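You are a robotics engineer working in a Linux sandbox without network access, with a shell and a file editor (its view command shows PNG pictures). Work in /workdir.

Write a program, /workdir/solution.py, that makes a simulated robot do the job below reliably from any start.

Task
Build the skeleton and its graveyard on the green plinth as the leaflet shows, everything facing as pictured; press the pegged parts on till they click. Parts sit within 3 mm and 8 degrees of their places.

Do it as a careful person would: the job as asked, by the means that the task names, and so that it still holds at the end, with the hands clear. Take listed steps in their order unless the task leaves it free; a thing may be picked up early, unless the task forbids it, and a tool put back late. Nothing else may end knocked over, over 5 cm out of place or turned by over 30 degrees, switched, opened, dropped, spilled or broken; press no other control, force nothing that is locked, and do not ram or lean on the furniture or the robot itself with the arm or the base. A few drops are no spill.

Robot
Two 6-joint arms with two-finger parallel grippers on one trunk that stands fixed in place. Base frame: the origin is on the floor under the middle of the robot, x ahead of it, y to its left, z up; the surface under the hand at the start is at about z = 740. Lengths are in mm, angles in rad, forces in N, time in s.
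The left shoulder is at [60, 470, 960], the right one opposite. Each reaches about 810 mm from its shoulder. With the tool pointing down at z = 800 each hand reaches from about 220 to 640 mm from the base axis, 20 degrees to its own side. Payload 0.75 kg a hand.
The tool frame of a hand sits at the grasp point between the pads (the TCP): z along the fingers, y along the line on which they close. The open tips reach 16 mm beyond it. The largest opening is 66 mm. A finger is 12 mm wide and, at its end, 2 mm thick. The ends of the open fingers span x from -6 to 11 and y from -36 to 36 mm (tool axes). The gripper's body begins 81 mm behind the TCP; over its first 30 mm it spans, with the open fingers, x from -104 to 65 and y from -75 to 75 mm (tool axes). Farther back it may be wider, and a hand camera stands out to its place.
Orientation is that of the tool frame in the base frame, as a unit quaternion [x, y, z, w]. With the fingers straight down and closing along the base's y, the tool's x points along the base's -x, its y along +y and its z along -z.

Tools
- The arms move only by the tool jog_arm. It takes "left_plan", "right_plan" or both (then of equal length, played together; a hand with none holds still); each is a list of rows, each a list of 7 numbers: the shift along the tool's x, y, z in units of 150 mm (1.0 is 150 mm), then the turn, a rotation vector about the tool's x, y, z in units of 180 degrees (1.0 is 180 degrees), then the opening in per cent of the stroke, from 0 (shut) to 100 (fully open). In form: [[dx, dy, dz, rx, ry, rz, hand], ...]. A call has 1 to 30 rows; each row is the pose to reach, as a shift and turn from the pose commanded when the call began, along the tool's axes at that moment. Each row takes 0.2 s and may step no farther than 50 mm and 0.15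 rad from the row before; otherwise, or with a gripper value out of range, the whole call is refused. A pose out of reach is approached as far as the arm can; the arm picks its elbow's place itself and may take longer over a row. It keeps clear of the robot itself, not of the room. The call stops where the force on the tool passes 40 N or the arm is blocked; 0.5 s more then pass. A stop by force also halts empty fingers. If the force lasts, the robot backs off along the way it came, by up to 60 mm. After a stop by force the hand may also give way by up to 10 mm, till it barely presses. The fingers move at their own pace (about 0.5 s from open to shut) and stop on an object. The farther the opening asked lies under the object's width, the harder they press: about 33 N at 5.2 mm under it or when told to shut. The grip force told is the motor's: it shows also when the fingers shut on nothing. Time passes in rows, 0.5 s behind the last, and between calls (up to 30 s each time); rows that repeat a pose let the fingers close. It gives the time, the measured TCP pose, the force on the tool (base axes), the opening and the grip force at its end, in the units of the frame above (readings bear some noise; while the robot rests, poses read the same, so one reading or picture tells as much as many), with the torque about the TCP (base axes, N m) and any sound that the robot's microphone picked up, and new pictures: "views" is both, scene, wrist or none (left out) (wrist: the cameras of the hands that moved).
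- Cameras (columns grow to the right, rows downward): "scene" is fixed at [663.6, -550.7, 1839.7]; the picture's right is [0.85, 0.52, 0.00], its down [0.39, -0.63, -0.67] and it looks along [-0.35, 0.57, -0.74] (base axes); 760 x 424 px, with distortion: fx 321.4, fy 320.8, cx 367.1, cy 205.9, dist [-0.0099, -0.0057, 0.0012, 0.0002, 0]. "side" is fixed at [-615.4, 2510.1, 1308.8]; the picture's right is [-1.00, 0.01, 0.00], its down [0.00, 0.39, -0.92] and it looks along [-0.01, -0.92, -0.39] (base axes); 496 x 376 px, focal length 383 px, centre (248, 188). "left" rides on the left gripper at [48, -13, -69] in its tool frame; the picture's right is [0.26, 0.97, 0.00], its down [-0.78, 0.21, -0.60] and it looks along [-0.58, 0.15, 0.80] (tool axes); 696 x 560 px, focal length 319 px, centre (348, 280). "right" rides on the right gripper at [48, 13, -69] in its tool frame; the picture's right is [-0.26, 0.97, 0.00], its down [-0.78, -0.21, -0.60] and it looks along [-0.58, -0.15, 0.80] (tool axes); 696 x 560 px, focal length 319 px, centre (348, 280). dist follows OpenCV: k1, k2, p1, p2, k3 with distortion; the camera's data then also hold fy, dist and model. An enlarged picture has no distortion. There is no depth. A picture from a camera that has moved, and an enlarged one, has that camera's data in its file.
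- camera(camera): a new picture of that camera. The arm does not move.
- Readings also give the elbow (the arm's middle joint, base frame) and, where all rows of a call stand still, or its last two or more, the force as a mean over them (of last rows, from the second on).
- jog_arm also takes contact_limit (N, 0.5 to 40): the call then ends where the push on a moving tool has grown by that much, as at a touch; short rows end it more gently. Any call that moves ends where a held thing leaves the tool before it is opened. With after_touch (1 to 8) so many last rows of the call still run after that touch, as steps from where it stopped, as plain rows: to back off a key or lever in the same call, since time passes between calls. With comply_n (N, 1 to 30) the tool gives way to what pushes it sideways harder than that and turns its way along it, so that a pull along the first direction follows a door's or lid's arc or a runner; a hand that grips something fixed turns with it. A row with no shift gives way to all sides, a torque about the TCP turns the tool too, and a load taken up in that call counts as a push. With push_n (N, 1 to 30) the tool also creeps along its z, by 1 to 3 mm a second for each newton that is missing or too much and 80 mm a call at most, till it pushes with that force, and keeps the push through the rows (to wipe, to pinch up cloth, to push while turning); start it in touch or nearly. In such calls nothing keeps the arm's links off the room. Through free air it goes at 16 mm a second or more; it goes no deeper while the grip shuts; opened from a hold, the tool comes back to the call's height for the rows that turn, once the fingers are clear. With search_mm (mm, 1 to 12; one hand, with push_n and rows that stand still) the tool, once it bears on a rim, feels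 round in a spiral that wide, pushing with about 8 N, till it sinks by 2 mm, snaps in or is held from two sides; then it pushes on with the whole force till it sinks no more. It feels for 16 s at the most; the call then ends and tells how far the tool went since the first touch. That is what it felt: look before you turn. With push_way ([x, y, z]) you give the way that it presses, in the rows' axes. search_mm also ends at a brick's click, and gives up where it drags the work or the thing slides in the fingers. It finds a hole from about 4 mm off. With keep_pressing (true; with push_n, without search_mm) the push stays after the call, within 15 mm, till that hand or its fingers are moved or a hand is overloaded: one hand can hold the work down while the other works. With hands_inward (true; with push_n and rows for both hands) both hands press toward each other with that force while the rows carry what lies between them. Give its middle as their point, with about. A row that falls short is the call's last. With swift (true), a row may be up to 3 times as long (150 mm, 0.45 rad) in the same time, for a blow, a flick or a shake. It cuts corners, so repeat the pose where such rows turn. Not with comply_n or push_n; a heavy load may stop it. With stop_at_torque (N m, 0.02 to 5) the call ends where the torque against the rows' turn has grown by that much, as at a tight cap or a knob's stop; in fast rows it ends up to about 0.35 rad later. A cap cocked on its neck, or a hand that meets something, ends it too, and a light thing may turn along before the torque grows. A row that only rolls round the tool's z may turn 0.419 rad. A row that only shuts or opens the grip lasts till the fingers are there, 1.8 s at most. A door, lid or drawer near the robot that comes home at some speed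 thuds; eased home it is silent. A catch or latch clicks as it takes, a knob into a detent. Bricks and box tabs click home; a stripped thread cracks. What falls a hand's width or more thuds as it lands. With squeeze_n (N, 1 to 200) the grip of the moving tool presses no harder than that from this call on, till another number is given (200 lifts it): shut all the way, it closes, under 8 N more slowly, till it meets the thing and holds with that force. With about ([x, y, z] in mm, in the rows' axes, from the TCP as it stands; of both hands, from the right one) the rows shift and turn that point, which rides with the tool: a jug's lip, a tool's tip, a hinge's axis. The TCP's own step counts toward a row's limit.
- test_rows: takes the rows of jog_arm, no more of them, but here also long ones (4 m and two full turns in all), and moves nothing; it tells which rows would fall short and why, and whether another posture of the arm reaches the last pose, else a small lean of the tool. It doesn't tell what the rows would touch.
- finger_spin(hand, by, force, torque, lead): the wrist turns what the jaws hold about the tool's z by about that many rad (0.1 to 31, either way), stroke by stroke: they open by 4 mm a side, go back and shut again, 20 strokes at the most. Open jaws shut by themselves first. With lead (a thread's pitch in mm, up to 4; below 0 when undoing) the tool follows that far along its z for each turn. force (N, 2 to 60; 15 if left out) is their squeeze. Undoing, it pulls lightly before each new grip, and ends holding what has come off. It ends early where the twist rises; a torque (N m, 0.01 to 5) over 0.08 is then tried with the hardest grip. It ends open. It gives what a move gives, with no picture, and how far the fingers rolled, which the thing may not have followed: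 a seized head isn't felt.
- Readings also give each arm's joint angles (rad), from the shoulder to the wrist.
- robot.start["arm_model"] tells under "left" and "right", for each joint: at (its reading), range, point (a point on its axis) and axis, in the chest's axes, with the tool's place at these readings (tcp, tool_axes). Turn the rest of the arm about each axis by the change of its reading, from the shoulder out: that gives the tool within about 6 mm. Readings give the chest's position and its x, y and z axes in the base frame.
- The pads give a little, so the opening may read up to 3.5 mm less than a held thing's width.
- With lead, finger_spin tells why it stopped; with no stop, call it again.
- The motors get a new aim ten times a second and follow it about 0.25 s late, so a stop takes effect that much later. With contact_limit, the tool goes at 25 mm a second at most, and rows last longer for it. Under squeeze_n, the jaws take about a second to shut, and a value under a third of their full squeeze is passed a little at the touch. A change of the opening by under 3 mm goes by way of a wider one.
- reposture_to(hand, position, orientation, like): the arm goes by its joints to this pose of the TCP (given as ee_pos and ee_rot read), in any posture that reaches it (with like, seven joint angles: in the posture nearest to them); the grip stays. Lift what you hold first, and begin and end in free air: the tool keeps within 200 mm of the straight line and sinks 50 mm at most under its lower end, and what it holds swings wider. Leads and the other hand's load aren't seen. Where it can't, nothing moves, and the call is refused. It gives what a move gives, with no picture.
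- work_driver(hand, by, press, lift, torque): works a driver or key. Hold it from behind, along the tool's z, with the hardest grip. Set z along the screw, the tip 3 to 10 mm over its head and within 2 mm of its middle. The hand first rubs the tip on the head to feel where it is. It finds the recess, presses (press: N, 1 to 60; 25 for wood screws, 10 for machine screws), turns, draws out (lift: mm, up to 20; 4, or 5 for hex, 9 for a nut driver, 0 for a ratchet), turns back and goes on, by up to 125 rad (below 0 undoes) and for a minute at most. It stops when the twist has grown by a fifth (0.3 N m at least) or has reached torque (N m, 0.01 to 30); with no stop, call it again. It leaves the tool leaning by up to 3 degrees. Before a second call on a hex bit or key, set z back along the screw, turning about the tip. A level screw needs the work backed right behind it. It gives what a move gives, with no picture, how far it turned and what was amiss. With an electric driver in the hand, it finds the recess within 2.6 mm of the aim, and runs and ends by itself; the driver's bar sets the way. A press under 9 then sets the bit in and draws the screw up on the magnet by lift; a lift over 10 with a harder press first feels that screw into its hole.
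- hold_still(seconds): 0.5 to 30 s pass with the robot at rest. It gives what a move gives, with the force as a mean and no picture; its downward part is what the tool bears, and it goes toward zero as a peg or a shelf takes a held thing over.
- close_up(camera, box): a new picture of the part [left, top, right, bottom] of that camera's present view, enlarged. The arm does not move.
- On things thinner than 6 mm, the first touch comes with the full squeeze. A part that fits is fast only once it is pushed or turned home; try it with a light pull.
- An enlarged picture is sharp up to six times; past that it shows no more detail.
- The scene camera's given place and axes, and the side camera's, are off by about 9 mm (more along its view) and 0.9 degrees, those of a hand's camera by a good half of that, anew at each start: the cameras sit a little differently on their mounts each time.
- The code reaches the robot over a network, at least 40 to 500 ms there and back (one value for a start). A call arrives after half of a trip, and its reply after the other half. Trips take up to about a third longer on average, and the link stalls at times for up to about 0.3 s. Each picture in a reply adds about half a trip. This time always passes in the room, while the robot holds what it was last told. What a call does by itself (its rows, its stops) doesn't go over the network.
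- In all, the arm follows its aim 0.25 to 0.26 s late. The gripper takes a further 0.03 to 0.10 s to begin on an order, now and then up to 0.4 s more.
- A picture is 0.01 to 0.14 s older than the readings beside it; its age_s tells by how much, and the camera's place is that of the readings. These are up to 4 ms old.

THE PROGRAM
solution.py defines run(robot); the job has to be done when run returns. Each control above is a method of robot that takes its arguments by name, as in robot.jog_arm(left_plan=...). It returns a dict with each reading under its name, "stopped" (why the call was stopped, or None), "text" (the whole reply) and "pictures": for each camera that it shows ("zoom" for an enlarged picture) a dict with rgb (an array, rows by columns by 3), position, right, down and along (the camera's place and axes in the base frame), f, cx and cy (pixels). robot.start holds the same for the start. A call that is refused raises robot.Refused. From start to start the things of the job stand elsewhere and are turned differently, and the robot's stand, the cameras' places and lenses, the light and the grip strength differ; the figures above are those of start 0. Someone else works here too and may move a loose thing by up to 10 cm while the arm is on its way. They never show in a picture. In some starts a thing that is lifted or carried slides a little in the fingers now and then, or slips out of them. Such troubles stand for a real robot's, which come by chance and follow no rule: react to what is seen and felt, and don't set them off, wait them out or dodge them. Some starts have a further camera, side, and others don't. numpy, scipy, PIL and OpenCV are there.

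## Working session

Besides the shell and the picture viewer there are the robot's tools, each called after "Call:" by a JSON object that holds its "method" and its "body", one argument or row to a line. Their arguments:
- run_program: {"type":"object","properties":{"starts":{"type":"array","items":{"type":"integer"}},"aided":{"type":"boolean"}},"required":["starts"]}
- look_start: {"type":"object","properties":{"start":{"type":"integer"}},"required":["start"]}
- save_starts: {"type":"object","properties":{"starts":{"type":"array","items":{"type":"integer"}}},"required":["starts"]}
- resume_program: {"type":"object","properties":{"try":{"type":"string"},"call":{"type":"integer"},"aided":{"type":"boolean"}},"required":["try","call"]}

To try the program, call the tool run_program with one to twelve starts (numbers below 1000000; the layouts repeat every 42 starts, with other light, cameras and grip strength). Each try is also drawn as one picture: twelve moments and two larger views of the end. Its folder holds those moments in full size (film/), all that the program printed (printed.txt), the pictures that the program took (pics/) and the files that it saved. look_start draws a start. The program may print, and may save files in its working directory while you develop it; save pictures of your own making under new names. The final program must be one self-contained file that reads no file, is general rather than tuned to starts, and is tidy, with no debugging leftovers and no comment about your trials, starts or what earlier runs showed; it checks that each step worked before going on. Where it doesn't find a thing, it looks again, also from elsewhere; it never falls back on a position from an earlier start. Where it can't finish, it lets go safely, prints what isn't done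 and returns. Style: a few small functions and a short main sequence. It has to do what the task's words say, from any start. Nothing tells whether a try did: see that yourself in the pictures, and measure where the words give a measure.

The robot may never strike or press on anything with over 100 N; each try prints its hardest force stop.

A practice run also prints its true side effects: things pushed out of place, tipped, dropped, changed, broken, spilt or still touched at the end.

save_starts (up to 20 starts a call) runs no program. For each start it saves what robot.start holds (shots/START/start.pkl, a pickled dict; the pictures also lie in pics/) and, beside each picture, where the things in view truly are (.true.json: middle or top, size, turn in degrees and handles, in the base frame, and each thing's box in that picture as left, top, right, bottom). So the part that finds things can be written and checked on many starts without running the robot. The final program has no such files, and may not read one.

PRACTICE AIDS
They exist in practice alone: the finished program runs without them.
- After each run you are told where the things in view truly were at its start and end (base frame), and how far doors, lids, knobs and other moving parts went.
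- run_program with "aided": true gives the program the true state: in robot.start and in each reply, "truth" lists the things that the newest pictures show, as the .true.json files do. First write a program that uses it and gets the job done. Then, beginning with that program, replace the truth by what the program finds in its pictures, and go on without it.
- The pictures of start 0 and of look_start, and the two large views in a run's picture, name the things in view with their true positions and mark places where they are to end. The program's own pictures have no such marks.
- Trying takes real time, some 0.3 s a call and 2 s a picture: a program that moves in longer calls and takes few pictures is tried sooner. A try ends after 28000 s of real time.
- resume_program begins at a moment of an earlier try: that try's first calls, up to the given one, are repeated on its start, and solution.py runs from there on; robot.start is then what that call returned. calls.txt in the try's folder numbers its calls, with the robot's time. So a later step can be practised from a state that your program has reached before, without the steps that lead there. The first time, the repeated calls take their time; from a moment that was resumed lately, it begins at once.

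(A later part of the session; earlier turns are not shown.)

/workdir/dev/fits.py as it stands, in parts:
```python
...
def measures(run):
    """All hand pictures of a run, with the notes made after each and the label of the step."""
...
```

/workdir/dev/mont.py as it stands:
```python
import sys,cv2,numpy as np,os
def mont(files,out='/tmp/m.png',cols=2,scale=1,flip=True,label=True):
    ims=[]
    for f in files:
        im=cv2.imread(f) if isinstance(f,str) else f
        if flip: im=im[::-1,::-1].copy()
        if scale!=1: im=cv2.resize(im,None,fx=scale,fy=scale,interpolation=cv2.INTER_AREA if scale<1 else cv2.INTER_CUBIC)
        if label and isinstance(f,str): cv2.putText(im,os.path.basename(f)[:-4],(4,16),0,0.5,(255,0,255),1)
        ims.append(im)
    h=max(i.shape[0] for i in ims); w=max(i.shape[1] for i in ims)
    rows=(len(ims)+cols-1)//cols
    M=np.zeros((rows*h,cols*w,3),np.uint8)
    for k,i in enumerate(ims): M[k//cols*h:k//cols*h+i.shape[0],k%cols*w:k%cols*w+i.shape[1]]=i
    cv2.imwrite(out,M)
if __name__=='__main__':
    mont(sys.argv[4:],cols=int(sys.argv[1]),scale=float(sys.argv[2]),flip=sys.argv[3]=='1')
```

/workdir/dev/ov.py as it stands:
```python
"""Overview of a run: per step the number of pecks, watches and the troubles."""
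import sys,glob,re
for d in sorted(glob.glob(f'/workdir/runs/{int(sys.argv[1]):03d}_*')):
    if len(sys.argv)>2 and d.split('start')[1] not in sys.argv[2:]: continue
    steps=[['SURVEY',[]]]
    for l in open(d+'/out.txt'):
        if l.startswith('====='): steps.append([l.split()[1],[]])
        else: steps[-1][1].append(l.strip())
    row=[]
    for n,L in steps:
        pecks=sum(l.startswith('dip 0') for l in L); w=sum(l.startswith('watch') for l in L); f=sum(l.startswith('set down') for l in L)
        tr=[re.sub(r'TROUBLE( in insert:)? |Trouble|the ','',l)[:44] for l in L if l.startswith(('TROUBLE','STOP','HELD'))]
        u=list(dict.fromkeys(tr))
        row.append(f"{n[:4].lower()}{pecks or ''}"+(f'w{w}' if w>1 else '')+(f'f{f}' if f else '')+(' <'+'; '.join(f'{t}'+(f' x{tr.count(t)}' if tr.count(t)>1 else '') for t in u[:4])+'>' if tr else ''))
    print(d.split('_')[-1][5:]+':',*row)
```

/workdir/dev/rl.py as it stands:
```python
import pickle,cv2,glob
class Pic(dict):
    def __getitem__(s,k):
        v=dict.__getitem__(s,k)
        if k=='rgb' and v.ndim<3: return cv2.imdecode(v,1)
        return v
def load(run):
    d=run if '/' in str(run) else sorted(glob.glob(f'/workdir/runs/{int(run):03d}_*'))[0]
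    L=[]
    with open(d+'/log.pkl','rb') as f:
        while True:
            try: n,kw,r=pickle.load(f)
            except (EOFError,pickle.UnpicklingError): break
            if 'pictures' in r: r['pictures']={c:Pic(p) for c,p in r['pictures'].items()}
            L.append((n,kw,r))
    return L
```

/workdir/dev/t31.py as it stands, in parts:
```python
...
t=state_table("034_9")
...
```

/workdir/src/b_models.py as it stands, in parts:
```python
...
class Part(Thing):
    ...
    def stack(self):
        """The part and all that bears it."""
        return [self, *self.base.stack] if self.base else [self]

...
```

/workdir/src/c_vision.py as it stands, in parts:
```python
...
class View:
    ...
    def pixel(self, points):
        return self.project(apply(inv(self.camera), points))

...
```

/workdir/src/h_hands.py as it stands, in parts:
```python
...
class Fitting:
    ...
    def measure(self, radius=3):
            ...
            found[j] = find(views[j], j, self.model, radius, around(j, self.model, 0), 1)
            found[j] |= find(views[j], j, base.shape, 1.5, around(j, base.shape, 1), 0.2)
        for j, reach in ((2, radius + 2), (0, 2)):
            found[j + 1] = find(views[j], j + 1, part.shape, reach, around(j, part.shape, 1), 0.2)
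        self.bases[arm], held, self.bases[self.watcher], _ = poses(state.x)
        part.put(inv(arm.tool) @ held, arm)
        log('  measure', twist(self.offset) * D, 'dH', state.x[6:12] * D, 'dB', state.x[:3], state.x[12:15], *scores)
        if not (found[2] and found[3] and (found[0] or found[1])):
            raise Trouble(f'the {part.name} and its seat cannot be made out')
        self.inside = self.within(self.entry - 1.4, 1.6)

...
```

Call:
{"method": "run_program", "body": {
  "starts": [9,14,15,16,17,18,19,20,21,22,24,26],
  "aided": true
}}

```text
start 9: the program ran to its end; ended at 1194 s after 651 calls; force stops 0; side effects: sk pumpkin is still touched; picture: runs/035_start9/film.png
truly, at the start (base frame, mm): graveyard plinth middle [443.0, -93.0, 771.0], turned -25.0 degrees; gravestone middle [486.0, -260.0, 776.0], turned -90.0 degrees; grave cross middle [486.0, -336.0, 779.0], turned -90.0 degrees; picket fence middle [431.0, -260.0, 766.0], turned -90.0 degrees; picket fence middle [431.0, -336.0, 766.0], turned -90.0 degrees; toy candle middle [388.0, -298.0, 770.0], turned -90.0 degrees; leg bone middle [464.0, 169.0, 767.0], turned 180.0 degrees; arm bone middle [465.0, 93.0, 768.0], turned 180.0 degrees; leg bone middle [464.0, 131.0, 767.0], turned 180.0 degrees; arm bone middle [465.0, 55.0, 768.0], turned 180.0 degrees; grinning pumpkin middle [592.0, -378.0, 755.0], turned 115.0 degrees; raven middle [551.0, -272.0, 757.0], turned -140.0 degrees; pelvis middle [374.0, 163.0, 753.0], turned -29.0 degrees; backbone middle [539.0, 96.0, 758.0], turned -35.0 degrees; ribcage middle [273.0, -7.0, 765.0], turned 56.0 degrees; grinning skull middle [371.0, 69.0, 773.0], turned 138.0 degrees
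truly, at the end (base frame, mm): graveyard plinth middle [310.0, -1.0, 771.0], turned -89.0 degrees; gravestone middle [351.0, 66.0, 777.0], turned -89.0 degrees; grave cross middle [354.0, -66.0, 780.0], turned -89.0 degrees; picket fence middle [256.0, 64.0, 767.0], turned 91.0 degrees; picket fence middle [259.0, -68.0, 767.0], turned -89.0 degrees; toy candle middle [305.0, -67.0, 771.0], turned 178.0 degrees; leg bone middle [464.0, 169.0, 767.0], turned 180.0 degrees; arm bone middle [465.0, 93.0, 768.0], turned 180.0 degrees; leg bone middle [464.0, 131.0, 767.0], turned 180.0 degrees; arm bone middle [465.0, 55.0, 768.0], turned 180.0 degrees; grinning pumpkin middle [303.0, 55.0, 808.0], turned -89.0 degrees; raven middle [551.0, -272.0, 757.0], turned -140.0 degrees; pelvis middle [374.0, 163.0, 753.0], turned -29.0 degrees; backbone middle [539.0, 96.0, 758.0], turned -35.0 degrees; ribcage middle [293.0, -298.0, 765.0], turned 45.0 degrees; grinning skull middle [276.0, 157.0, 773.0], turned 0.0 degrees
FAILED Lost(plinth)
left 11 real 1828

start 14: the program ran to its end; ended at 2200 s after 1218 calls; force stops 0; side effects: none; picture: runs/035_start14/film.png
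truly, at the start (base frame, mm): graveyard plinth middle [457.0, -106.0, 771.0], turned -104.0 degrees; gravestone middle [536.0, -260.0, 776.0], turned -90.0 degrees; grave cross middle [536.0, -336.0, 779.0], turned -90.0 degrees; picket fence middle [481.0, -260.0, 766.0], turned -90.0 degrees; picket fence middle [481.0, -336.0, 766.0], turned -90.0 degrees; toy candle middle [438.0, -298.0, 770.0], turned -90.0 degrees; leg bone middle [514.0, 169.0, 767.0], turned 180.0 degrees; arm bone middle [515.0, 93.0, 768.0], turned 180.0 degrees; leg bone middle [514.0, 131.0, 767.0], turned 180.0 degrees; arm bone middle [515.0, 55.0, 768.0], turned 180.0 degrees; grinning pumpkin middle [314.0, -201.0, 755.0], turned 176.0 degrees; raven middle [294.0, -393.0, 757.0], turned 46.0 degrees; pelvis middle [342.0, 116.0, 753.0], turned 86.0 degrees; backbone middle [344.0, 168.0, 758.0], turned -1.0 degrees; ribcage middle [274.0, 214.0, 765.0], turned 66.0 degrees; grinning skull middle [405.0, 52.0, 773.0], turned 126.0 degrees
truly, at the end (base frame, mm): graveyard plinth middle [292.0, 0.0, 771.0], turned -91.0 degrees; gravestone middle [335.0, 65.0, 777.0], turned -91.0 degrees; grave cross middle [330.0, -68.0, 780.0], turned -91.0 degrees; picket fence middle [241.0, 67.0, 767.0], turned 89.0 degrees; picket fence middle [238.0, -66.0, 767.0], turned -91.0 degrees; toy candle middle [285.0, -67.0, 771.0], turned 179.0 degrees; leg bone middle [270.0, -14.0, 781.0], turned 178.0 degrees; arm bone middle [291.0, -35.0, 869.0], turned 178.0 degrees; leg bone middle [270.0, 15.0, 781.0], turned 179.0 degrees; arm bone middle [293.0, 33.0, 869.0], turned 178.0 degrees; grinning pumpkin middle [287.0, 66.0, 768.0], turned -92.0 degrees; raven middle [335.0, 62.0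, 822.0], turned -92.0 degrees; pelvis middle [318.0, -1.0, 807.0], turned 89.0 degrees; backbone middle [318.0, -1.0, 829.0], turned -93.0 degrees; ribcage middle [318.0, -1.0, 865.0], turned -92.0 degrees; grinning skull middle [318.0, -1.0, 917.0], turned -91.0 degrees
left 0 real 2925

start 15: the program ran to its end; ended at 373 s after 254 calls; force stops 0; side effects: none; picture: runs/035_start15/film.png
truly, at the start (base frame, mm): graveyard plinth middle [397.0, -74.0, 771.0], turned -92.0 degrees; gravestone middle [486.0, -260.0, 776.0], turned -90.0 degrees; grave cross middle [486.0, -336.0, 779.0], turned -90.0 degrees; picket fence middle [431.0, -260.0, 766.0], turned -90.0 degrees; picket fence middle [431.0, -336.0, 766.0], turned -90.0 degrees; toy candle middle [388.0, -298.0, 770.0], turned -90.0 degrees; leg bone middle [464.0, 169.0, 767.0], turned 180.0 degrees; arm bone middle [465.0, 93.0, 768.0], turned 180.0 degrees; leg bone middle [464.0, 131.0, 767.0], turned 180.0 degrees; arm bone middle [465.0, 55.0, 768.0], turned 180.0 degrees; grinning pumpkin middle [256.0, -49.0, 755.0], turned 104.0 degrees; raven middle [534.0, -73.0, 757.0], turned -116.0 degrees; pelvis middle [258.0, -121.0, 753.0], turned -115.0 degrees; backbone middle [608.0, 198.0, 758.0], turned -74.0 degrees; ribcage middle [272.0, 101.0, 765.0], turned 112.0 degrees; grinning skull middle [365.0, 192.0, 773.0], turned 152.0 degrees
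truly, at the end (base frame, mm): graveyard plinth middle [397.0, -74.0, 771.0], turned -92.0 degrees; gravestone middle [486.0, -260.0, 776.0], turned -90.0 degrees; grave cross middle [486.0, -336.0, 779.0], turned -90.0 degrees; picket fence middle [431.0, -260.0, 766.0], turned -90.0 degrees; picket fence middle [431.0, -336.0, 766.0], turned -90.0 degrees; toy candle middle [388.0, -298.0, 770.0], turned -90.0 degrees; leg bone middle [464.0, 169.0, 767.0], turned 180.0 degrees; arm bone middle [465.0, 93.0, 768.0], turned 180.0 degrees; leg bone middle [464.0, 131.0, 767.0], turned 180.0 degrees; arm bone middle [465.0, 55.0, 768.0], turned 180.0 degrees; raven middle [534.0, -73.0, 757.0], turned -116.0 degrees; backbone middle [608.0, 198.0, 758.0], turned -74.0 degrees; ribcage middle [272.0, 101.0, 765.0], turned 112.0 degrees; grinning skull middle [365.0, 192.0, 773.0], turned 152.0 degrees; top hat middle [511.0, -196.0, 753.0], turned 27.0 degrees; spider leg middle [338.0, 310.0, 772.0], turned -90.0 degrees
FAILED Trouble('not found: backbone')
left 16 real 837

start 16: the program ran to its end; ended at 2376 s after 1179 calls; force stops 0; side effects: none; picture: runs/035_start16/film.png
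truly, at the start (base frame, mm): graveyard plinth middle [495.0, -104.0, 771.0], turned -95.0 degrees; gravestone middle [536.0, -260.0, 776.0], turned -90.0 degrees; grave cross middle [536.0, -336.0, 779.0], turned -90.0 degrees; picket fence middle [481.0, -260.0, 766.0], turned -90.0 degrees; picket fence middle [481.0, -336.0, 766.0], turned -90.0 degrees; toy candle middle [438.0, -298.0, 770.0], turned -90.0 degrees; leg bone middle [514.0, 169.0, 767.0], turned 180.0 degrees; arm bone middle [515.0, 93.0, 768.0], turned 180.0 degrees; leg bone middle [514.0, 131.0, 767.0], turned -180.0 degrees; arm bone middle [515.0, 55.0, 768.0], turned 180.0 degrees; grinning pumpkin middle [340.0, -209.0, 755.0], turned -137.0 degrees; raven middle [359.0, -130.0, 757.0], turned 111.0 degrees; pelvis middle [286.0, -23.0, 753.0], turned -61.0 degrees; backbone middle [541.0, 26.0, 758.0], turned -92.0 degrees; ribcage middle [252.0, 71.0, 765.0], turned -80.0 degrees; grinning skull middle [430.0, 94.0, 773.0], turned 43.0 degrees
truly, at the end (base frame, mm): graveyard plinth middle [301.0, -12.0, 771.0], turned -90.0 degrees; gravestone middle [343.0, 55.0, 777.0], turned -90.0 degrees; grave cross middle [343.0, -78.0, 780.0], turned -90.0 degrees; picket fence middle [249.0, 55.0, 767.0], turned 90.0 degrees; picket fence middle [249.0, -78.0, 767.0], turned -90.0 degrees; toy candle middle [295.0, -78.0, 771.0], turned 178.0 degrees; leg bone middle [279.0, -27.0, 781.0], turned -179.0 degrees; arm bone middle [301.0, -46.0, 869.0], turned -180.0 degrees; leg bone middle [279.0, 3.0, 781.0], turned -180.0 degrees; arm bone middle [301.0, 22.0, 869.0], turned -180.0 degrees; grinning pumpkin middle [295.0, 54.0, 768.0], turned -91.0 degrees; raven middle [343.0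, 51.0, 822.0], turned -91.0 degrees; pelvis middle [327.0, -12.0, 807.0], turned -90.0 degrees; backbone middle [327.0, -12.0, 829.0], turned -180.0 degrees; ribcage middle [327.0, -12.0, 865.0], turned -90.0 degrees; grinning skull middle [327.0, -12.0, 917.0], turned -89.0 degrees
left 0 real 2953

start 17: the program ran to its end; ended at 998 s after 573 calls; force stops 0; side effects: none; picture: runs/035_start17/film.png
truly, at the start (base frame, mm): graveyard plinth middle [404.0, -114.0, 771.0], turned 89.0 degrees; gravestone middle [486.0, -260.0, 776.0], turned -90.0 degrees; grave cross middle [486.0, -336.0, 779.0], turned -90.0 degrees; picket fence middle [431.0, -260.0, 766.0], turned -90.0 degrees; picket fence middle [431.0, -336.0, 766.0], turned -90.0 degrees; toy candle middle [388.0, -298.0, 770.0], turned -90.0 degrees; leg bone middle [464.0, 169.0, 767.0], turned 180.0 degrees; arm bone middle [465.0, 93.0, 768.0], turned 180.0 degrees; leg bone middle [464.0, 131.0, 767.0], turned 180.0 degrees; arm bone middle [465.0, 55.0, 768.0], turned 180.0 degrees; grinning pumpkin middle [547.0, -400.0, 755.0], turned 153.0 degrees; pelvis middle [233.0, 121.0, 753.0], turned -18.0 degrees; backbone middle [447.0, 234.0, 758.0], turned 10.0 degrees; ribcage middle [270.0, 192.0, 765.0], turned 31.0 degrees; grinning skull middle [377.0, 68.0, 773.0], turned -107.0 degrees; top hat middle [274.0, -169.0, 753.0], turned -91.0 degrees
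truly, at the end (base frame, mm): graveyard plinth middle [314.0, -7.0, 771.0], turned -89.0 degrees; gravestone middle [355.0, 60.0, 777.0], turned -89.0 degrees; grave cross middle [357.0, -73.0, 780.0], turned -89.0 degrees; picket fence middle [261.0, 58.0, 767.0], turned 90.0 degrees; picket fence middle [263.0, -74.0, 767.0], turned -89.0 degrees; toy candle middle [309.0, -73.0, 771.0], turned -179.0 degrees; leg bone middle [464.0, 169.0, 767.0], turned 180.0 degrees; arm bone middle [465.0, 93.0, 768.0], turned 180.0 degrees; leg bone middle [464.0, 131.0, 767.0], turned 180.0 degrees; arm bone middle [465.0, 55.0, 768.0], turned 180.0 degrees; grinning pumpkin middle [307.0, 59.0, 768.0], turned -89.0 degrees; backbone middle [447.0, 234.0, 758.0], turned 10.0 degrees; ribcage middle [270.0, 192.0, 765.0], turned 31.0 degrees; grinning skull middle [361.0, 154.0, 773.0], turned 0.0 degrees; top hat middle [274.0, -169.0, 753.0], turned -91.0 degrees; spider leg middle [380.0, 310.0, 772.0], turned -90.0 degrees
FAILED Trouble('no hand can move the raven')
left 10 real 1478

start 18: the program ran to its end; ended at 2111 s after 1144 calls; force stops 0; side effects: none; picture: runs/035_start18/film.png
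truly, at the start (base frame, mm): graveyard plinth middle [532.0, -88.0, 771.0], turned -99.0 degrees; gravestone middle [536.0, -260.0, 776.0], turned -90.0 degrees; grave cross middle [536.0, -336.0, 779.0], turned -90.0 degrees; picket fence middle [481.0, -260.0, 766.0], turned -90.0 degrees; picket fence middle [481.0, -336.0, 766.0], turned -90.0 degrees; toy candle middle [438.0, -298.0, 770.0], turned -90.0 degrees; leg bone middle [514.0, 169.0, 767.0], turned 180.0 degrees; arm bone middle [515.0, 93.0, 768.0], turned 180.0 degrees; leg bone middle [514.0, 131.0, 767.0], turned 180.0 degrees; arm bone middle [515.0, 55.0, 768.0], turned 180.0 degrees; grinning pumpkin middle [344.0, -204.0, 755.0], turned -177.0 degrees; raven middle [286.0, -151.0, 757.0], turned 179.0 degrees; pelvis middle [374.0, -58.0, 753.0], turned 150.0 degrees; backbone middle [590.0, 176.0, 758.0], turned 112.0 degrees; ribcage middle [346.0, 207.0, 765.0], turned -22.0 degrees; grinning skull middle [362.0, 113.0, 773.0], turned -103.0 degrees
truly, at the end (base frame, mm): graveyard plinth middle [304.0, -4.0, 771.0], turned -92.0 degrees; gravestone middle [348.0, 61.0, 777.0], turned -92.0 degrees; grave cross middle [343.0, -72.0, 780.0], turned -92.0 degrees; picket fence middle [254.0, 64.0, 767.0], turned 88.0 degrees; picket fence middle [249.0, -68.0, 767.0], turned -92.0 degrees; toy candle middle [295.0, -70.0, 771.0], turned -180.0 degrees; leg bone middle [281.0, -18.0, 781.0], turned 177.0 degrees; arm bone middle [303.0, -38.0, 869.0], turned 179.0 degrees; leg bone middle [282.0, 12.0, 781.0], turned 178.0 degrees; arm bone middle [305.0, 30.0, 869.0], turned 179.0 degrees; grinning pumpkin middle [300.0, 62.0, 768.0], turned -92.0 degrees; raven middle [348.0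, 58.0, 822.0], turned -92.0 degrees; pelvis middle [330.0, -5.0, 807.0], turned 88.0 degrees; backbone middle [330.0, -5.0, 829.0], turned -1.0 degrees; ribcage middle [329.0, -5.0, 865.0], turned -91.0 degrees; grinning skull middle [330.0, -5.0, 917.0], turned -92.0 degrees
left 0 real 2900

start 19: the program ran to its end; ended at 1058 s after 633 calls; force stops 0; side effects: none; picture: runs/035_start19/film.png
truly, at the start (base frame, mm): graveyard plinth middle [405.0, -118.0, 771.0], turned -81.0 degrees; gravestone middle [486.0, -260.0, 776.0], turned -90.0 degrees; grave cross middle [486.0, -336.0, 779.0], turned -90.0 degrees; picket fence middle [431.0, -260.0, 766.0], turned -90.0 degrees; picket fence middle [431.0, -336.0, 766.0], turned -90.0 degrees; toy candle middle [388.0, -298.0, 770.0], turned -90.0 degrees; leg bone middle [464.0, 169.0, 767.0], turned 180.0 degrees; arm bone middle [465.0, 93.0, 768.0], turned 180.0 degrees; leg bone middle [464.0, 131.0, 767.0], turned 180.0 degrees; arm bone middle [465.0, 55.0, 768.0], turned 180.0 degrees; grinning pumpkin middle [301.0, -413.0, 755.0], turned 108.0 degrees; raven middle [198.0, -145.0, 757.0], turned -144.0 degrees; pelvis middle [366.0, 31.0, 753.0], turned 73.0 degrees; backbone middle [409.0, 201.0, 758.0], turned 178.0 degrees; ribcage middle [267.0, 94.0, 765.0], turned -104.0 degrees; grinning skull middle [539.0, -105.0, 773.0], turned -37.0 degrees
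truly, at the end (base frame, mm): graveyard plinth middle [312.0, -7.0, 771.0], turned -90.0 degrees; gravestone middle [354.0, 59.0, 777.0], turned -89.0 degrees; grave cross middle [353.0, -73.0, 780.0], turned -90.0 degrees; picket fence middle [260.0, 59.0, 767.0], turned 90.0 degrees; picket fence middle [259.0, -73.0, 767.0], turned -90.0 degrees; toy candle middle [305.0, -73.0, 771.0], turned 179.0 degrees; leg bone middle [464.0, 169.0, 767.0], turned 180.0 degrees; arm bone middle [465.0, 93.0, 768.0], turned 180.0 degrees; leg bone middle [464.0, 131.0, 767.0], turned 180.0 degrees; arm bone middle [465.0, 55.0, 768.0], turned 180.0 degrees; grinning pumpkin middle [306.0, 59.0, 768.0], turned -91.0 degrees; raven middle [198.0, -145.0, 757.0], turned -144.0 degrees; pelvis middle [285.0, -207.0, 753.0], turned 135.0 degrees; backbone middle [409.0, 201.0, 758.0], turned 178.0 degrees; ribcage middle [293.0, 155.0, 765.0], turned 180.0 degrees; grinning skull middle [539.0, -105.0, 773.0], turned -37.0 degrees
FAILED Trouble('no hand can move the raven')
left 10 real 1657

start 20: the program ran to its end; ended at 2145 s after 1231 calls; force stops 0; side effects: none; picture: runs/035_start20/film.png
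truly, at the start (base frame, mm): graveyard plinth middle [394.0, -19.0, 771.0], turned -88.0 degrees; gravestone middle [486.0, -210.0, 776.0], turned -90.0 degrees; grave cross middle [486.0, -286.0, 779.0], turned -90.0 degrees; picket fence middle [431.0, -210.0, 766.0], turned -90.0 degrees; picket fence middle [431.0, -286.0, 766.0], turned -90.0 degrees; toy candle middle [388.0, -248.0, 770.0], turned -90.0 degrees; leg bone middle [464.0, 219.0, 767.0], turned 180.0 degrees; arm bone middle [465.0, 143.0, 768.0], turned 180.0 degrees; leg bone middle [464.0, 181.0, 767.0], turned 180.0 degrees; arm bone middle [465.0, 105.0, 768.0], turned 180.0 degrees; grinning pumpkin middle [526.0, -367.0, 755.0], turned -16.0 degrees; raven middle [501.0, -145.0, 757.0], turned -120.0 degrees; pelvis middle [283.0, 47.0, 753.0], turned 54.0 degrees; backbone middle [371.0, 224.0, 758.0], turned 10.0 degrees; ribcage middle [228.0, 258.0, 765.0], turned -96.0 degrees; grinning skull middle [514.0, 16.0, 773.0], turned 67.0 degrees
truly, at the end (base frame, mm): graveyard plinth middle [309.0, -5.0, 771.0], turned -90.0 degrees; gravestone middle [351.0, 61.0, 777.0], turned -90.0 degrees; grave cross middle [351.0, -71.0, 780.0], turned -90.0 degrees; picket fence middle [257.0, 62.0, 767.0], turned 90.0 degrees; picket fence middle [257.0, -71.0, 767.0], turned -90.0 degrees; toy candle middle [303.0, -71.0, 771.0], turned -180.0 degrees; leg bone middle [287.0, -19.0, 781.0], turned 179.0 degrees; arm bone middle [309.0, -39.0, 869.0], turned 179.0 degrees; leg bone middle [287.0, 10.0, 781.0], turned -179.0 degrees; arm bone middle [310.0, 30.0, 869.0], turned 179.0 degrees; grinning pumpkin middle [303.0, 61.0, 768.0], turned -90.0 degrees; raven middle [351.0,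 58.0, 822.0], turned -90.0 degrees; pelvis middle [335.0, -5.0, 807.0], turned -90.0 degrees; backbone middle [335.0, -5.0, 829.0], turned -91.0 degrees; ribcage middle [335.0, -5.0, 865.0], turned 89.0 degrees; grinning skull middle [370.0, 277.0, 764.0], turned 45.0 degrees
FAILED ValueError('need at least one array to concatenate')
left 2 real 2853

start 21: the program ran to its end; ended at 983 s after 477 calls; force stops 0; side effects: sk fence0 is still touched; picture: runs/035_start21/film.png
truly, at the start (base frame, mm): graveyard plinth middle [472.0, -108.0, 771.0], turned -88.0 degrees; gravestone middle [536.0, -260.0, 776.0], turned -90.0 degrees; grave cross middle [536.0, -336.0, 779.0], turned -90.0 degrees; picket fence middle [481.0, -260.0, 766.0], turned -90.0 degrees; picket fence middle [481.0, -336.0, 766.0], turned -90.0 degrees; leg bone middle [514.0, 169.0, 767.0], turned 180.0 degrees; arm bone middle [515.0, 93.0, 768.0], turned 180.0 degrees; leg bone middle [514.0, 131.0, 767.0], turned -180.0 degrees; arm bone middle [515.0, 55.0, 768.0], turned 180.0 degrees; grinning pumpkin middle [281.0, -269.0, 755.0], turned -67.0 degrees; raven middle [308.0, -119.0, 757.0], turned 164.0 degrees; pelvis middle [307.0, 136.0, 753.0], turned 43.0 degrees; backbone middle [591.0, -2.0, 758.0], turned -144.0 degrees; ribcage middle [280.0, 229.0, 765.0], turned 63.0 degrees; grinning skull middle [322.0, 28.0, 773.0], turned 87.0 degrees; top hat middle [351.0, -169.0, 753.0], turned 93.0 degrees
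truly, at the end (base frame, mm): graveyard plinth middle [290.0, -7.0, 791.0], turned -88.0 degrees; gravestone middle [536.0, -260.0, 776.0], turned -90.0 degrees; grave cross middle [536.0, -336.0, 779.0], turned -90.0 degrees; picket fence middle [321.0, -401.0, 1007.0], turned 1.0 degrees; picket fence middle [481.0, -336.0, 766.0], turned -90.0 degrees; toy candle middle [438.0, -298.0, 770.0], turned -90.0 degrees; leg bone middle [514.0, 169.0, 767.0], turned 180.0 degrees; arm bone middle [515.0, 93.0, 768.0], turned 180.0 degrees; leg bone middle [514.0, 131.0, 767.0], turned -180.0 degrees; arm bone middle [515.0, 55.0, 768.0], turned 180.0 degrees; grinning pumpkin middle [281.0, -269.0, 755.0], turned -67.0 degrees; raven middle [308.0, -119.0, 757.0], turned 164.0 degrees; pelvis middle [307.0, 136.0, 753.0], turned 43.0 degrees; backbone middle [591.0, -2.0, 758.0], turned -144.0 degrees; ribcage middle [280.0, 229.0, 765.0], turned 63.0 degrees; grinning skull middle [359.0, -45.0, 759.0], turned -137.0 degrees
FAILED Trouble('there is no free way for the arm')
left 16 real 1638

start 22: the program ran to its end; ended at 2623 s after 1300 calls; force stops 0; side effects: none; picture: runs/035_start22/film.png
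truly, at the start (base frame, mm): graveyard plinth middle [376.0, -114.0, 771.0], turned 103.0 degrees; gravestone middle [486.0, -260.0, 776.0], turned -90.0 degrees; grave cross middle [486.0, -336.0, 779.0], turned -90.0 degrees; picket fence middle [431.0, -260.0, 766.0], turned -90.0 degrees; picket fence middle [431.0, -336.0, 766.0], turned -90.0 degrees; toy candle middle [388.0, -298.0, 770.0], turned -90.0 degrees; leg bone middle [464.0, 169.0, 767.0], turned 180.0 degrees; arm bone middle [465.0, 93.0, 768.0], turned 180.0 degrees; leg bone middle [464.0, 131.0, 767.0], turned 180.0 degrees; arm bone middle [465.0, 55.0, 768.0], turned 180.0 degrees; grinning pumpkin middle [253.0, -238.0, 755.0], turned 151.0 degrees; raven middle [243.0, -98.0, 757.0], turned 175.0 degrees; pelvis middle [374.0, 57.0, 753.0], turned 1.0 degrees; backbone middle [491.0, -87.0, 758.0], turned -134.0 degrees; ribcage middle [273.0, 75.0, 765.0], turned -51.0 degrees; grinning skull middle [386.0, 160.0, 773.0], turned 167.0 degrees
truly, at the end (base frame, mm): graveyard plinth middle [304.0, 1.0, 771.0], turned -91.0 degrees; gravestone middle [347.0, 66.0, 777.0], turned -91.0 degrees; grave cross middle [345.0, -66.0, 780.0], turned -91.0 degrees; picket fence middle [252.0, 68.0, 767.0], turned 89.0 degrees; picket fence middle [250.0, -65.0, 767.0], turned -91.0 degrees; toy candle middle [297.0, -66.0, 771.0], turned 180.0 degrees; leg bone middle [282.0, -13.0, 781.0], turned 178.0 degrees; arm bone middle [303.0, -33.0, 869.0], turned 179.0 degrees; leg bone middle [282.0, 15.0, 781.0], turned -179.0 degrees; arm bone middle [304.0, 35.0, 869.0], turned 179.0 degrees; grinning pumpkin middle [299.0, 67.0, 768.0], turned -91.0 degrees; raven middle [347.0, 63.0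, 822.0], turned -92.0 degrees; pelvis middle [330.0, 0.0, 807.0], turned -91.0 degrees; ribcage middle [330.0, 0.0, 865.0], turned -91.0 degrees; grinning skull middle [330.0, 0.0, 917.0], turned -91.0 degrees; top hat middle [331.0, 0.0, 956.0], turned 146.0 degrees
left 0 real 3143

start 24: the program ran to its end; ended at 2082 s after 1193 calls; force stops 0; side effects: none; picture: runs/035_start24/film.png
truly, at the start (base frame, mm): graveyard plinth middle [310.0, -193.0, 771.0], turned -1.0 degrees; gravestone middle [486.0, -360.0, 776.0], turned -90.0 degrees; grave cross middle [486.0, -436.0, 779.0], turned -90.0 degrees; picket fence middle [431.0, -360.0, 766.0], turned -90.0 degrees; picket fence middle [431.0, -436.0, 766.0], turned -90.0 degrees; toy candle middle [388.0, -398.0, 770.0], turned -90.0 degrees; leg bone middle [464.0, 69.0, 767.0], turned 180.0 degrees; arm bone middle [465.0, -7.0, 768.0], turned 180.0 degrees; leg bone middle [464.0, 31.0, 767.0], turned 180.0 degrees; arm bone middle [465.0, -45.0, 768.0], turned 180.0 degrees; grinning pumpkin middle [546.0, -511.0, 755.0], turned 90.0 degrees; raven middle [271.0, -34.0, 757.0], turned 73.0 degrees; pelvis middle [246.0, 76.0, 753.0], turned -67.0 degrees; backbone middle [366.0, 143.0, 758.0], turned -18.0 degrees; ribcage middle [535.0, 157.0, 765.0], turned 121.0 degrees; grinning skull middle [347.0, 42.0, 773.0], turned 72.0 degrees
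truly, at the end (base frame, mm): graveyard plinth middle [304.0, -22.0, 771.0], turned -93.0 degrees; gravestone middle [350.0, 41.0, 777.0], turned -93.0 degrees; grave cross middle [342.0, -91.0, 780.0], turned -93.0 degrees; picket fence middle [256.0, 47.0, 767.0], turned 87.0 degrees; picket fence middle [248.0, -86.0, 767.0], turned -93.0 degrees; toy candle middle [294.0, -88.0, 771.0], turned 177.0 degrees; leg bone middle [282.0, -36.0, 781.0], turned 176.0 degrees; arm bone middle [303.0, -57.0, 869.0], turned 177.0 degrees; leg bone middle [283.0, -6.0, 781.0], turned 177.0 degrees; arm bone middle [306.0, 11.0, 869.0], turned 177.0 degrees; grinning pumpkin middle [302.0, 44.0, 768.0], turned -94.0 degrees; pelvis middle [330.0, -24.0, 807.0], turned -94.0 degrees; ribcage middle [330.0, -24.0, 865.0], turned 87.0 degrees; grinning skull middle [331.0, -24.0, 917.0], turned -93.0 degrees; top hat middle [332.0, -24.0, 956.0], turned -28.0 degrees; cobweb stand middle [401.0, 382.0, 760.0], turned -90.0 degrees
left 0 real 2771

start 26: the program ran to its end; ended at 2038 s after 1170 calls; force stops 0; side effects: none; picture: runs/035_start26/film.png
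truly, at the start (base frame, mm): graveyard plinth middle [413.0, -110.0, 771.0], turned -86.0 degrees; gravestone middle [486.0, -260.0, 776.0], turned -90.0 degrees; grave cross middle [486.0, -336.0, 779.0], turned -90.0 degrees; picket fence middle [431.0, -260.0, 766.0], turned -90.0 degrees; picket fence middle [431.0, -336.0, 766.0], turned -90.0 degrees; toy candle middle [388.0, -298.0, 770.0], turned -90.0 degrees; leg bone middle [464.0, 169.0, 767.0], turned 180.0 degrees; arm bone middle [465.0, 93.0, 768.0], turned 180.0 degrees; leg bone middle [464.0, 131.0, 767.0], turned 180.0 degrees; arm bone middle [465.0, 55.0, 768.0], turned 180.0 degrees; grinning pumpkin middle [355.0, -391.0, 755.0], turned -109.0 degrees; raven middle [280.0, -70.0, 757.0], turned 20.0 degrees; pelvis middle [271.0, 104.0, 753.0], turned 165.0 degrees; backbone middle [207.0, 146.0, 758.0], turned -151.0 degrees; ribcage middle [271.0, 251.0, 765.0], turned 179.0 degrees; grinning skull middle [532.0, 265.0, 773.0], turned -107.0 degrees
truly, at the end (base frame, mm): graveyard plinth middle [306.0, -2.0, 771.0], turned -91.0 degrees; gravestone middle [349.0, 64.0, 777.0], turned -91.0 degrees; grave cross middle [348.0, -68.0, 780.0], turned -91.0 degrees; picket fence middle [255.0, 65.0, 767.0], turned 89.0 degrees; picket fence middle [253.0, -67.0, 767.0], turned -91.0 degrees; toy candle middle [299.0, -68.0, 771.0], turned 179.0 degrees; leg bone middle [284.0, -16.0, 781.0], turned 179.0 degrees; arm bone middle [306.0, -36.0, 869.0], turned 179.0 degrees; leg bone middle [285.0, 14.0, 781.0], turned 179.0 degrees; arm bone middle [307.0, 32.0, 869.0], turned 179.0 degrees; grinning pumpkin middle [301.0, 64.0, 768.0], turned -92.0 degrees; raven middle [349.0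, 61.0, 822.0], turned -91.0 degrees; pelvis middle [332.0, -2.0, 807.0], turned 89.0 degrees; backbone middle [332.0, -2.0, 829.0], turned 89.0 degrees; ribcage middle [332.0, -2.0, 865.0], turned 89.0 degrees; grinning skull middle [333.0, -2.0, 917.0], turned -91.0 degrees
left 0 real 2911
```

```bash
cd /workdir; python dev/ov.py 035 | sed 's/ and its seat cannot be made out/ unseen/g' | cut -c1-330; grep -c "CHECK FAILED" runs/035*/out.txt | cut -d/ -f2,3 | tr '\n' ' '
```

```text
14: survf2 fenc1 fenc5w2 cros1 grav1 cand1 pump1 rave2 pelv1 leg1 leg1 back1 ribc1 arm1 arm1 <Lost(arm)> skul1 hat1
15: surv
16: survf4 fenc1 fenc1 cros1 grav2 cand1 pump2 rave2 pelv1 leg1 leg1 back1f1 ribc1 arm1 arm1 skul1 hat1
17: survf2 fenc3 fenc1 cros1 grav1 cand1 pump1f1 rave <('no hand can move raven') x8>
18: survf3 fenc2 fenc2 cros1 grav1 cand1 pump1 rave1 pelv1 leg2 leg1 back1 ribc1 arm1 arm1 skul1 hat1
19: survf3 fenc1 fenc1 cros1 grav1 cand1 pump1 rave <('no hand can move raven') x8>
20: survf3 fenc1 fenc1 cros1 grav1 cand1 pump1f1 rave1 pelv1 leg1 leg1 back1 ribc2 arm1 arm1 skulf1 <STOP stopped in row 10 (left hand): held thi; ('stopped in row 10 (left hand): held thing ; ('not found: skull')>
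21: survf1 <STOP stopped in row 9 (left hand): held thin; ('stopped in row 9 (left hand): held thing l; ('not found: skull')> fenc <Lost(plinth); ('not found: plinth'); ('there is no free way for arm') x6>
22: survf4 fenc1 fenc1 cros1 grav1 cand1 pump1f1 <STOP None [ 0.9 -1.   2.1 -0.   0.5 -0.9] [0; ('arm could not get there')> rave1 pelv1 leg1 leg3 back1 ribc1 arm1 arm1 <Lost(arm) x7> skul1 hat1
24: survf4 fenc2 fenc1 cros1 grav1 cand1 pump1f1 rave1 pelv1 leg1 leg2 back1 ribc1 arm1 arm2 skul1 hat1
26: survf3 fenc2 fenc2 cros1 grav3 cand1 pump1 rave1 pelv1 leg1 leg1 back1 ribc1 arm1 arm1 skul1 hat1
9: survf3 fenc1 fenc1 cros1 grav1 cand1 pumpf1 <Lost(plinth) x7>
035_start14/out.txt:0 035_start15/out.txt:0 035_start16/out.txt:0 035_start17/out.txt:0 035_start18/out.txt:0 035_start19/out.txt:0 035_start20/out.txt:0 035_start21/out.txt:0 035_start22/out.txt:0 035_start24/out.txt:0 035_start26/out.txt:0 035_start9/out.txt:0 
```

```bash
cd /workdir; for s in 20 21; do grep -B6 "held thing left" runs/035_start$s/out.txt | head -7 | cut -c1-250; done; for s in 22 14; do grep -B4 "Lost(arm)" runs/035_start$s/out.txt | cut -c1-150 | head -11; done; grep -B5 -A1 "^STOP" runs/035_start22/out.txt | cut -c1-220;  grep -B4 -m1 "Lost(plinth)" runs/035_start9/out.txt | cut -c1-150; grep "found raven" runs/035_start17/out.txt; grep "^  sight " runs/035_start15/out.txt | grep "\[ *[56][0-9][0-9]" | head -8 | cut -c1-150
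```

```text
  set down [ 1.5 -1.   0.2 -0.2 -0.5  0.1]
  plan skull left cost 0.0 tilt 0 w 39 from [407.8 156.3] goal [332.2  -5.4  -1.6]
  locate skull 0.81 3.96 [-1.5  0.1  1.6 -0.7 -0.2  0.4]
  sighted skull 0.74 [-0.1  0.4  1.6 -0.6 -0.1 -0.1]
  sighted skull 0.72 [-0.  -0.   0.9 -0.2  0.   0.1]
  width 38.6 39 [-0.  -0.  -0.1]
STOP stopped in row 10 (left hand): the held thing left the tool; the commanded pose is now the measured one [-0.8 -0.8  1.4  0.   1.   0.8] [ 0.5 -0.1  0.5] left joints allow a turn about the tool's z of: [2.094, -3.84] | head pan, tilt: [0.021, 0.8
found pumpkin [ 286.6 -269.9  740.3    0.3    0.   -68. ]
  plan skull left cost 1.51 tilt 0 w 39 from [325.9  27.3] goal [413.3 150.3   0. ]
  locate skull 0.65 5.45 [-0.2 -1.1  2.  -0.2  0.   0.5]
  sighted skull 0.62 [ 0.3 -0.5  2.  -0.3 -0.1  0. ]
  sighted skull 0.59 [-0.1 -0.3  1.4  0.2  0.  -0.2]
  width 38.9 39 [-0.5  0.  -0.4]
STOP stopped in row 9 (left hand): the held thing left the tool; the commanded pose is now the measured one [-1.  -0.8  1.   0.   1.4  2.2] [ 1.3 -2.5  1.2] left joints allow a turn about the tool's z of: [0.873, -5.236] | stopped in row 9 (left hand
===== ARM call 1012 real 2566
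  plan arm left cost 5.18 tilt 5 w 8 from [486.7  89.1] goal [329.  -36.3   3.1]
  locate rack 0.57 6.78 [ -0.2 -11.6  -2.3  -0.1   0.1   0. ]
  sighted arm 0.18 [ 4.  -3.6  0.2 -0.2 -0.  -1.7]
TROUBLE Lost(arm)
found rack 0.87 7.42 [495.9 109.5 740.5   0.2  -0.7  -0.3]
  plan arm left cost 5.18 tilt 5 w 8 from [488.3  90.5] goal [329.  -36.3   3.1]
  locate rack 0.68 6.83 [-1.8 -9.8 -5.   0.   0.1  0.1]
  sighted arm 0.15 [ 4.5 -1.1  0.7  0.  -0.2 -1.5]
TROUBLE Lost(arm)
found rack 0.87 7.43 [495.8 109.  740.1  -0.   -0.6  -0.4]
===== ARM call 988 real 2427
  plan arm left cost 5.74 tilt 10 w 8 from [541.2  89.8] goal [326.6 -37.5   3.1]
  locate rack 0.59 4.72 [-0.3 -7.2 -3.7  0.1  0.1 -0.1]
  sighted arm 0.18 [ 3.1 -0.3  0.4 -0.4  0.  -1.9]
TROUBLE Lost(arm)
===== PUMPKIN call 496 real 1449
  plan pumpkin right cost 0.82 tilt 0 w 33 from [ 248.7 -240.4] goal [ 278.1 -241.9    1.6]
  locate pumpkin 0.81 5.28 [-1.7 -1.8  0.9  0.3 -0.  -0. ]
  sighted pumpkin 0.75 [-0.2  0.2  1.   0.4  0.1 -0.1]
  sighted pumpkin 0.71 [-0.1  0.3  0.6  0.3  0.1  0.1]
STOP None [ 0.9 -1.   2.1 -0.   0.5 -0.9] [0.5 0.1 2.9] right hand out of reach, approached as far as the arm can: row 1 (row 1: the arm would meet the robot's body; short by 3.0 mm and 0.017 rad) | right joints allow a 
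TROUBLE Trouble('the arm could not get there')
  sighted pumpkin 0.68 [ 0.1  0.1 -0.  -0.3 -0.4 -0.4]
  sighted pumpkin 0.67 [ 0.  -0.3 -0.6 -0.1 -0.2 -0.3]
  width 32.2 33 [-0.3  0.  -0.7]
  lock right 0.4 786.64 [-4.2  2.5 -0.1 -0.3 -0.9 -2. ]
TROUBLE Lost(plinth)
found raven [211.4 -40.6 740.2  -0.2   0.1 -69.6]
  sight [538.6 -61.9] rav 0.71/57
  sight [586.6 109.8] bac 0.21/-15
  sight [543.5 198.4]
  sight [ 511.6 -184.6] hat 0.76/134
  sight [ 580.5 -250.8] bac 0.39/15
  sight [589.  -13.7] bac 0.20/-11
  sight [ 589.3 -312.8]
  sight [ 582.6 -361.2] bac 0.32/3
```

```bash
cd /workdir/dev; cat > t37.py <<'E'
from lib import *
# the carry in which a part was dropped
for run in ('033_start0','035_start20','035_start21'):
    L=[x for x in load('/workdir/runs/'+run) if x[0]!='note']
    i=[k for k,(n,kw,r) in enumerate(L) if 'left the tool' in (r.get('stopped') or '')][0]
    side='left' if 'left_plan' in L[i][1] else 'right'
    print(run,i)
    for n,kw,r in L[i-3:i+2]:
        if n=='jog_arm': print('  ',r['clock'],[(k[0],len(v)) for k,v in kw.items()],r[side+'_ee_pos'],r[side+'_width'],r[side+'_grip_force'],[l for l in r['text'].split('\n') if 'heard' in l])
    T=[t for n,kw,r in L[i:] if r.get('truth') for t in (r['truth']['things'] if isinstance(r['truth'],dict) else r['truth']) if ('skull' if '35' in run else 'cross') in t['name']]
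    print('  ',{k:v for k,v in T[0].items() if k not in('box','handles','boxes')} if T else None)
E
python t37.py | cut -c1-330; rm -f /tmp/m.png; python fits.py 035_9:pumpkin 035_22:arm 035_15:survey | cut -c1-420
```

```text
033_start0 368
   762.2 [('r', 3)] [485.2, -336.5, 805.1] 7.1 32.9 []
   765.5 [('r', 11)] [485.0, -336.2, 820.9] 7.1 32.9 []
   772.5 [('r', 27)] [349.1, -78.8, 853.6] 0.0 23.7 []
   774.3 [('r', 3)] [349.3, -78.7, 853.6] 16.1 0.0 []
   {'name': 'grave cross', 'centre': [361.0, -265.0, 758.0], 'size': [38.0, 8.0, 72.0], 'yaw': -86.0, 'tilt': 84, 'foot_top_z': [735.0, 780.0]}
035_start20 1054
   1888.1 [('l', 9)] [406.2, 150.7, 790.3] 52.6 0.0 []
   1889.6 [('l', 4)] [407.7, 150.5, 790.4] 52.6 0.2 []
   1891.0 [('l', 3)] [407.6, 150.5, 790.5] 38.6 33.3 []
   1893.6 [('l', 11)] [407.2, 150.2, 805.5] 0.0 22.4 []
   1895.0 [('l', 3)] [407.2, 150.2, 805.4] 46.8 0.1 []
   {'name': 'grinning skull', 'centre': [370.0, 278.0, 764.0], 'size': [40.0, 52.0, 66.0], 'yaw': 45.0, 'tilt': 92, 'foot_top_z': [732.0, 797.0]}
035_start21 145
   349.7 [('l', 3)] [322.2, 34.4, 791.5] 38.9 32.9 []
   352.8 [('l', 11)] [322.6, 33.7, 808.2] 38.9 32.4 []
   355.8 [('l', 30)] [323.1, 33.2, 899.7] 0.0 25.8 []
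   357.6 [('l', 3)] [322.6, 34.3, 899.7] 46.9 0.0 []
   {'name': 'grinning skull', 'centre': [358.0, -12.0, 761.0], 'size': [40.0, 52.0, 66.0], 'yaw': 89.0, 'tilt': 96, 'foot_top_z': [732.0, 790.0]}
035_9:pumpkin ['0rpu', '1rpu', '2rpu', '3rpu', '4rpu', '5rpu', '6rpl', '7r', '8rpl', '9r', '10rpl', '11r', '12rpl', '13r', '14rpl', '15r', '16rpl', '17r', '18rpl']
035_22:arm ['0lra', '1lar', '2lar', '3lri', '4rri', '5lriar', '6rriar', '7lriar', '8rriar', '9lriar', '10rriar', '11lriar', '12rriar', '13lri', '14lar', '15rri', '16rar', '17lra', '18lar', '19l', '20lra', '21lar', '22l', '23lra', '24lar', '25l', '26lra', '27lar', '28l', '29lra', '30lar', '31l', '32lra', '33lar', '34l', '35lra', '36lar', '37l', '38lra', '39lar', '40lar', '41lri', '42rri', '43lriar', '44rriar', '45lria
035_15:survey ['0l', '1l', '2l', '3l', '4r', '5r', '6r', '7r', '8r', '9r', '10r', '11r', '12r', '13r', '14r', '15l', '16l', '17l', '18l', '19l', '20l', '21l', '22l', '23l', '24l', '25l', '26l', '27l', '28l', '29l', '30l', '31l', '32l', '33l', '34l', '35l', '36l', '37l', '38l', '39l', '40l', '41l', '42l', '43l', '44r', '45r', '46r', '47r', '48r', '49r', '50r', '51r', '52r', '53r', '54r', '55r', '56r', '57r', '58r', '5
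```

```bash
cd /workdir/dev; rm -f /tmp/m.png; python fits.py 035_9:pumpkin:6,r6 035_22:arm:17,20 035_15:survey:2,3 035_20:skull:5,r6 | cut -c1-200; python fits.py 035_20:skull | cut -c1-200
```

```text
035_20:skull ['0lsk', '1lsk', '2lsk', '3lsk', '4lsk', '5lsk', '6l', '7l', '8l', '9l', '10l', '11l', '12l', '13l', '14l', '15l', '16l', '17l', '18l', '19l', '20l', '21l', '22l', '23l', '24l', '25l', '2
```

View /tmp/m.png

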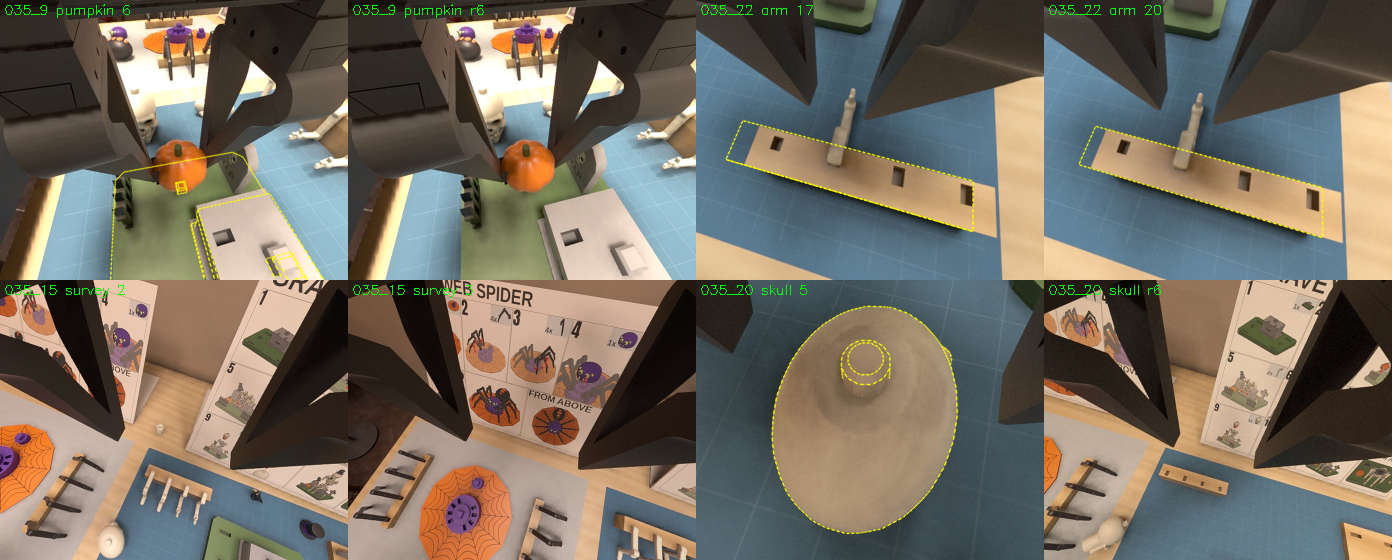

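```bash
cd /workdir/dev; cat > t38.py <<'E'
from fits import *
def ortho(v,c,z,w,h,k=4):
    Yg,Xg=np.meshgrid(c[1]+np.arange(w/2,-w/2,-1/k),c[0]+np.arange(h/2,-h/2,-1/k))
    p=v.pixel(np.stack([Xg,Yg,0*Xg+z],-1).reshape(-1,3)).reshape(*Xg.shape,2)
    im=cv2.remap(v.rgb[...,::-1].copy(),p.astype('f'),None,cv2.INTER_CUBIC)
    for x in range(-80,81,10):
        for y in range(-80,81,10):
            if abs(x)<h/2 and abs(y)<w/2: cv2.circle(im,(int((w/2-y)*k),int((h/2-x)*k)),2 if x==0 or y==0 else 1,(0,0,255),-1)
    return im
V=[v for v in measures('/workdir/runs/035_start22') if v.step=='arm']
W=measures('/workdir/runs/035_start20'); S=[v for v in W if v.step=='skull']; C=[v for v in W if v.step=='candle']; A=[v for v in W if v.step=='arm' and any(n.get('name')=='rack' for n in v.notes)]
a=np.vstack([ortho(V[17],(498.5,112),780,170,46),ortho(V[0],(498.5,112),780,170,46),ortho(A[0],(498.5,162),780,170,46)])
b=ortho(C[0],(436,-248),752,150,138)
cv2.imwrite('/tmp/m.png',np.hstack([a,b]))
E
rm -f /tmp/m.png; python t38.py; cat lay.py | head -30
```

```text
import json,glob,numpy as np
def truth(s):
    out={}
    for f in glob.glob(f'/workdir/shots/{s}/pics/*.true.json'):
        d=json.load(open(f)); d=d['things'] if isinstance(d,dict) else d
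        for t in d: out[(t['name'],tuple(np.round(t['centre'][:2])))]=t
    return list(out.values())
if __name__=='__main__':
  for s in range(42):
    T=truth(s); g=lambda n:[t for t in T if t['name']==n]
    st=g('gravestone')[0]['centre']; p=g('graveyard plinth')[0]
    print(s,'d',round(st[0]-486),round(st[1]+260),'P',round(p['centre'][0]),round(p['centre'][1]),round(p['yaw']),*[f"{n.split()[-1][:3]} {t['centre'][0]:.0f},{t['centre'][1]:.0f}" for n in('grinning pumpkin','raven','pelvis','backbone','ribcage','grinning skull','top hat') for t in g(n)])
```

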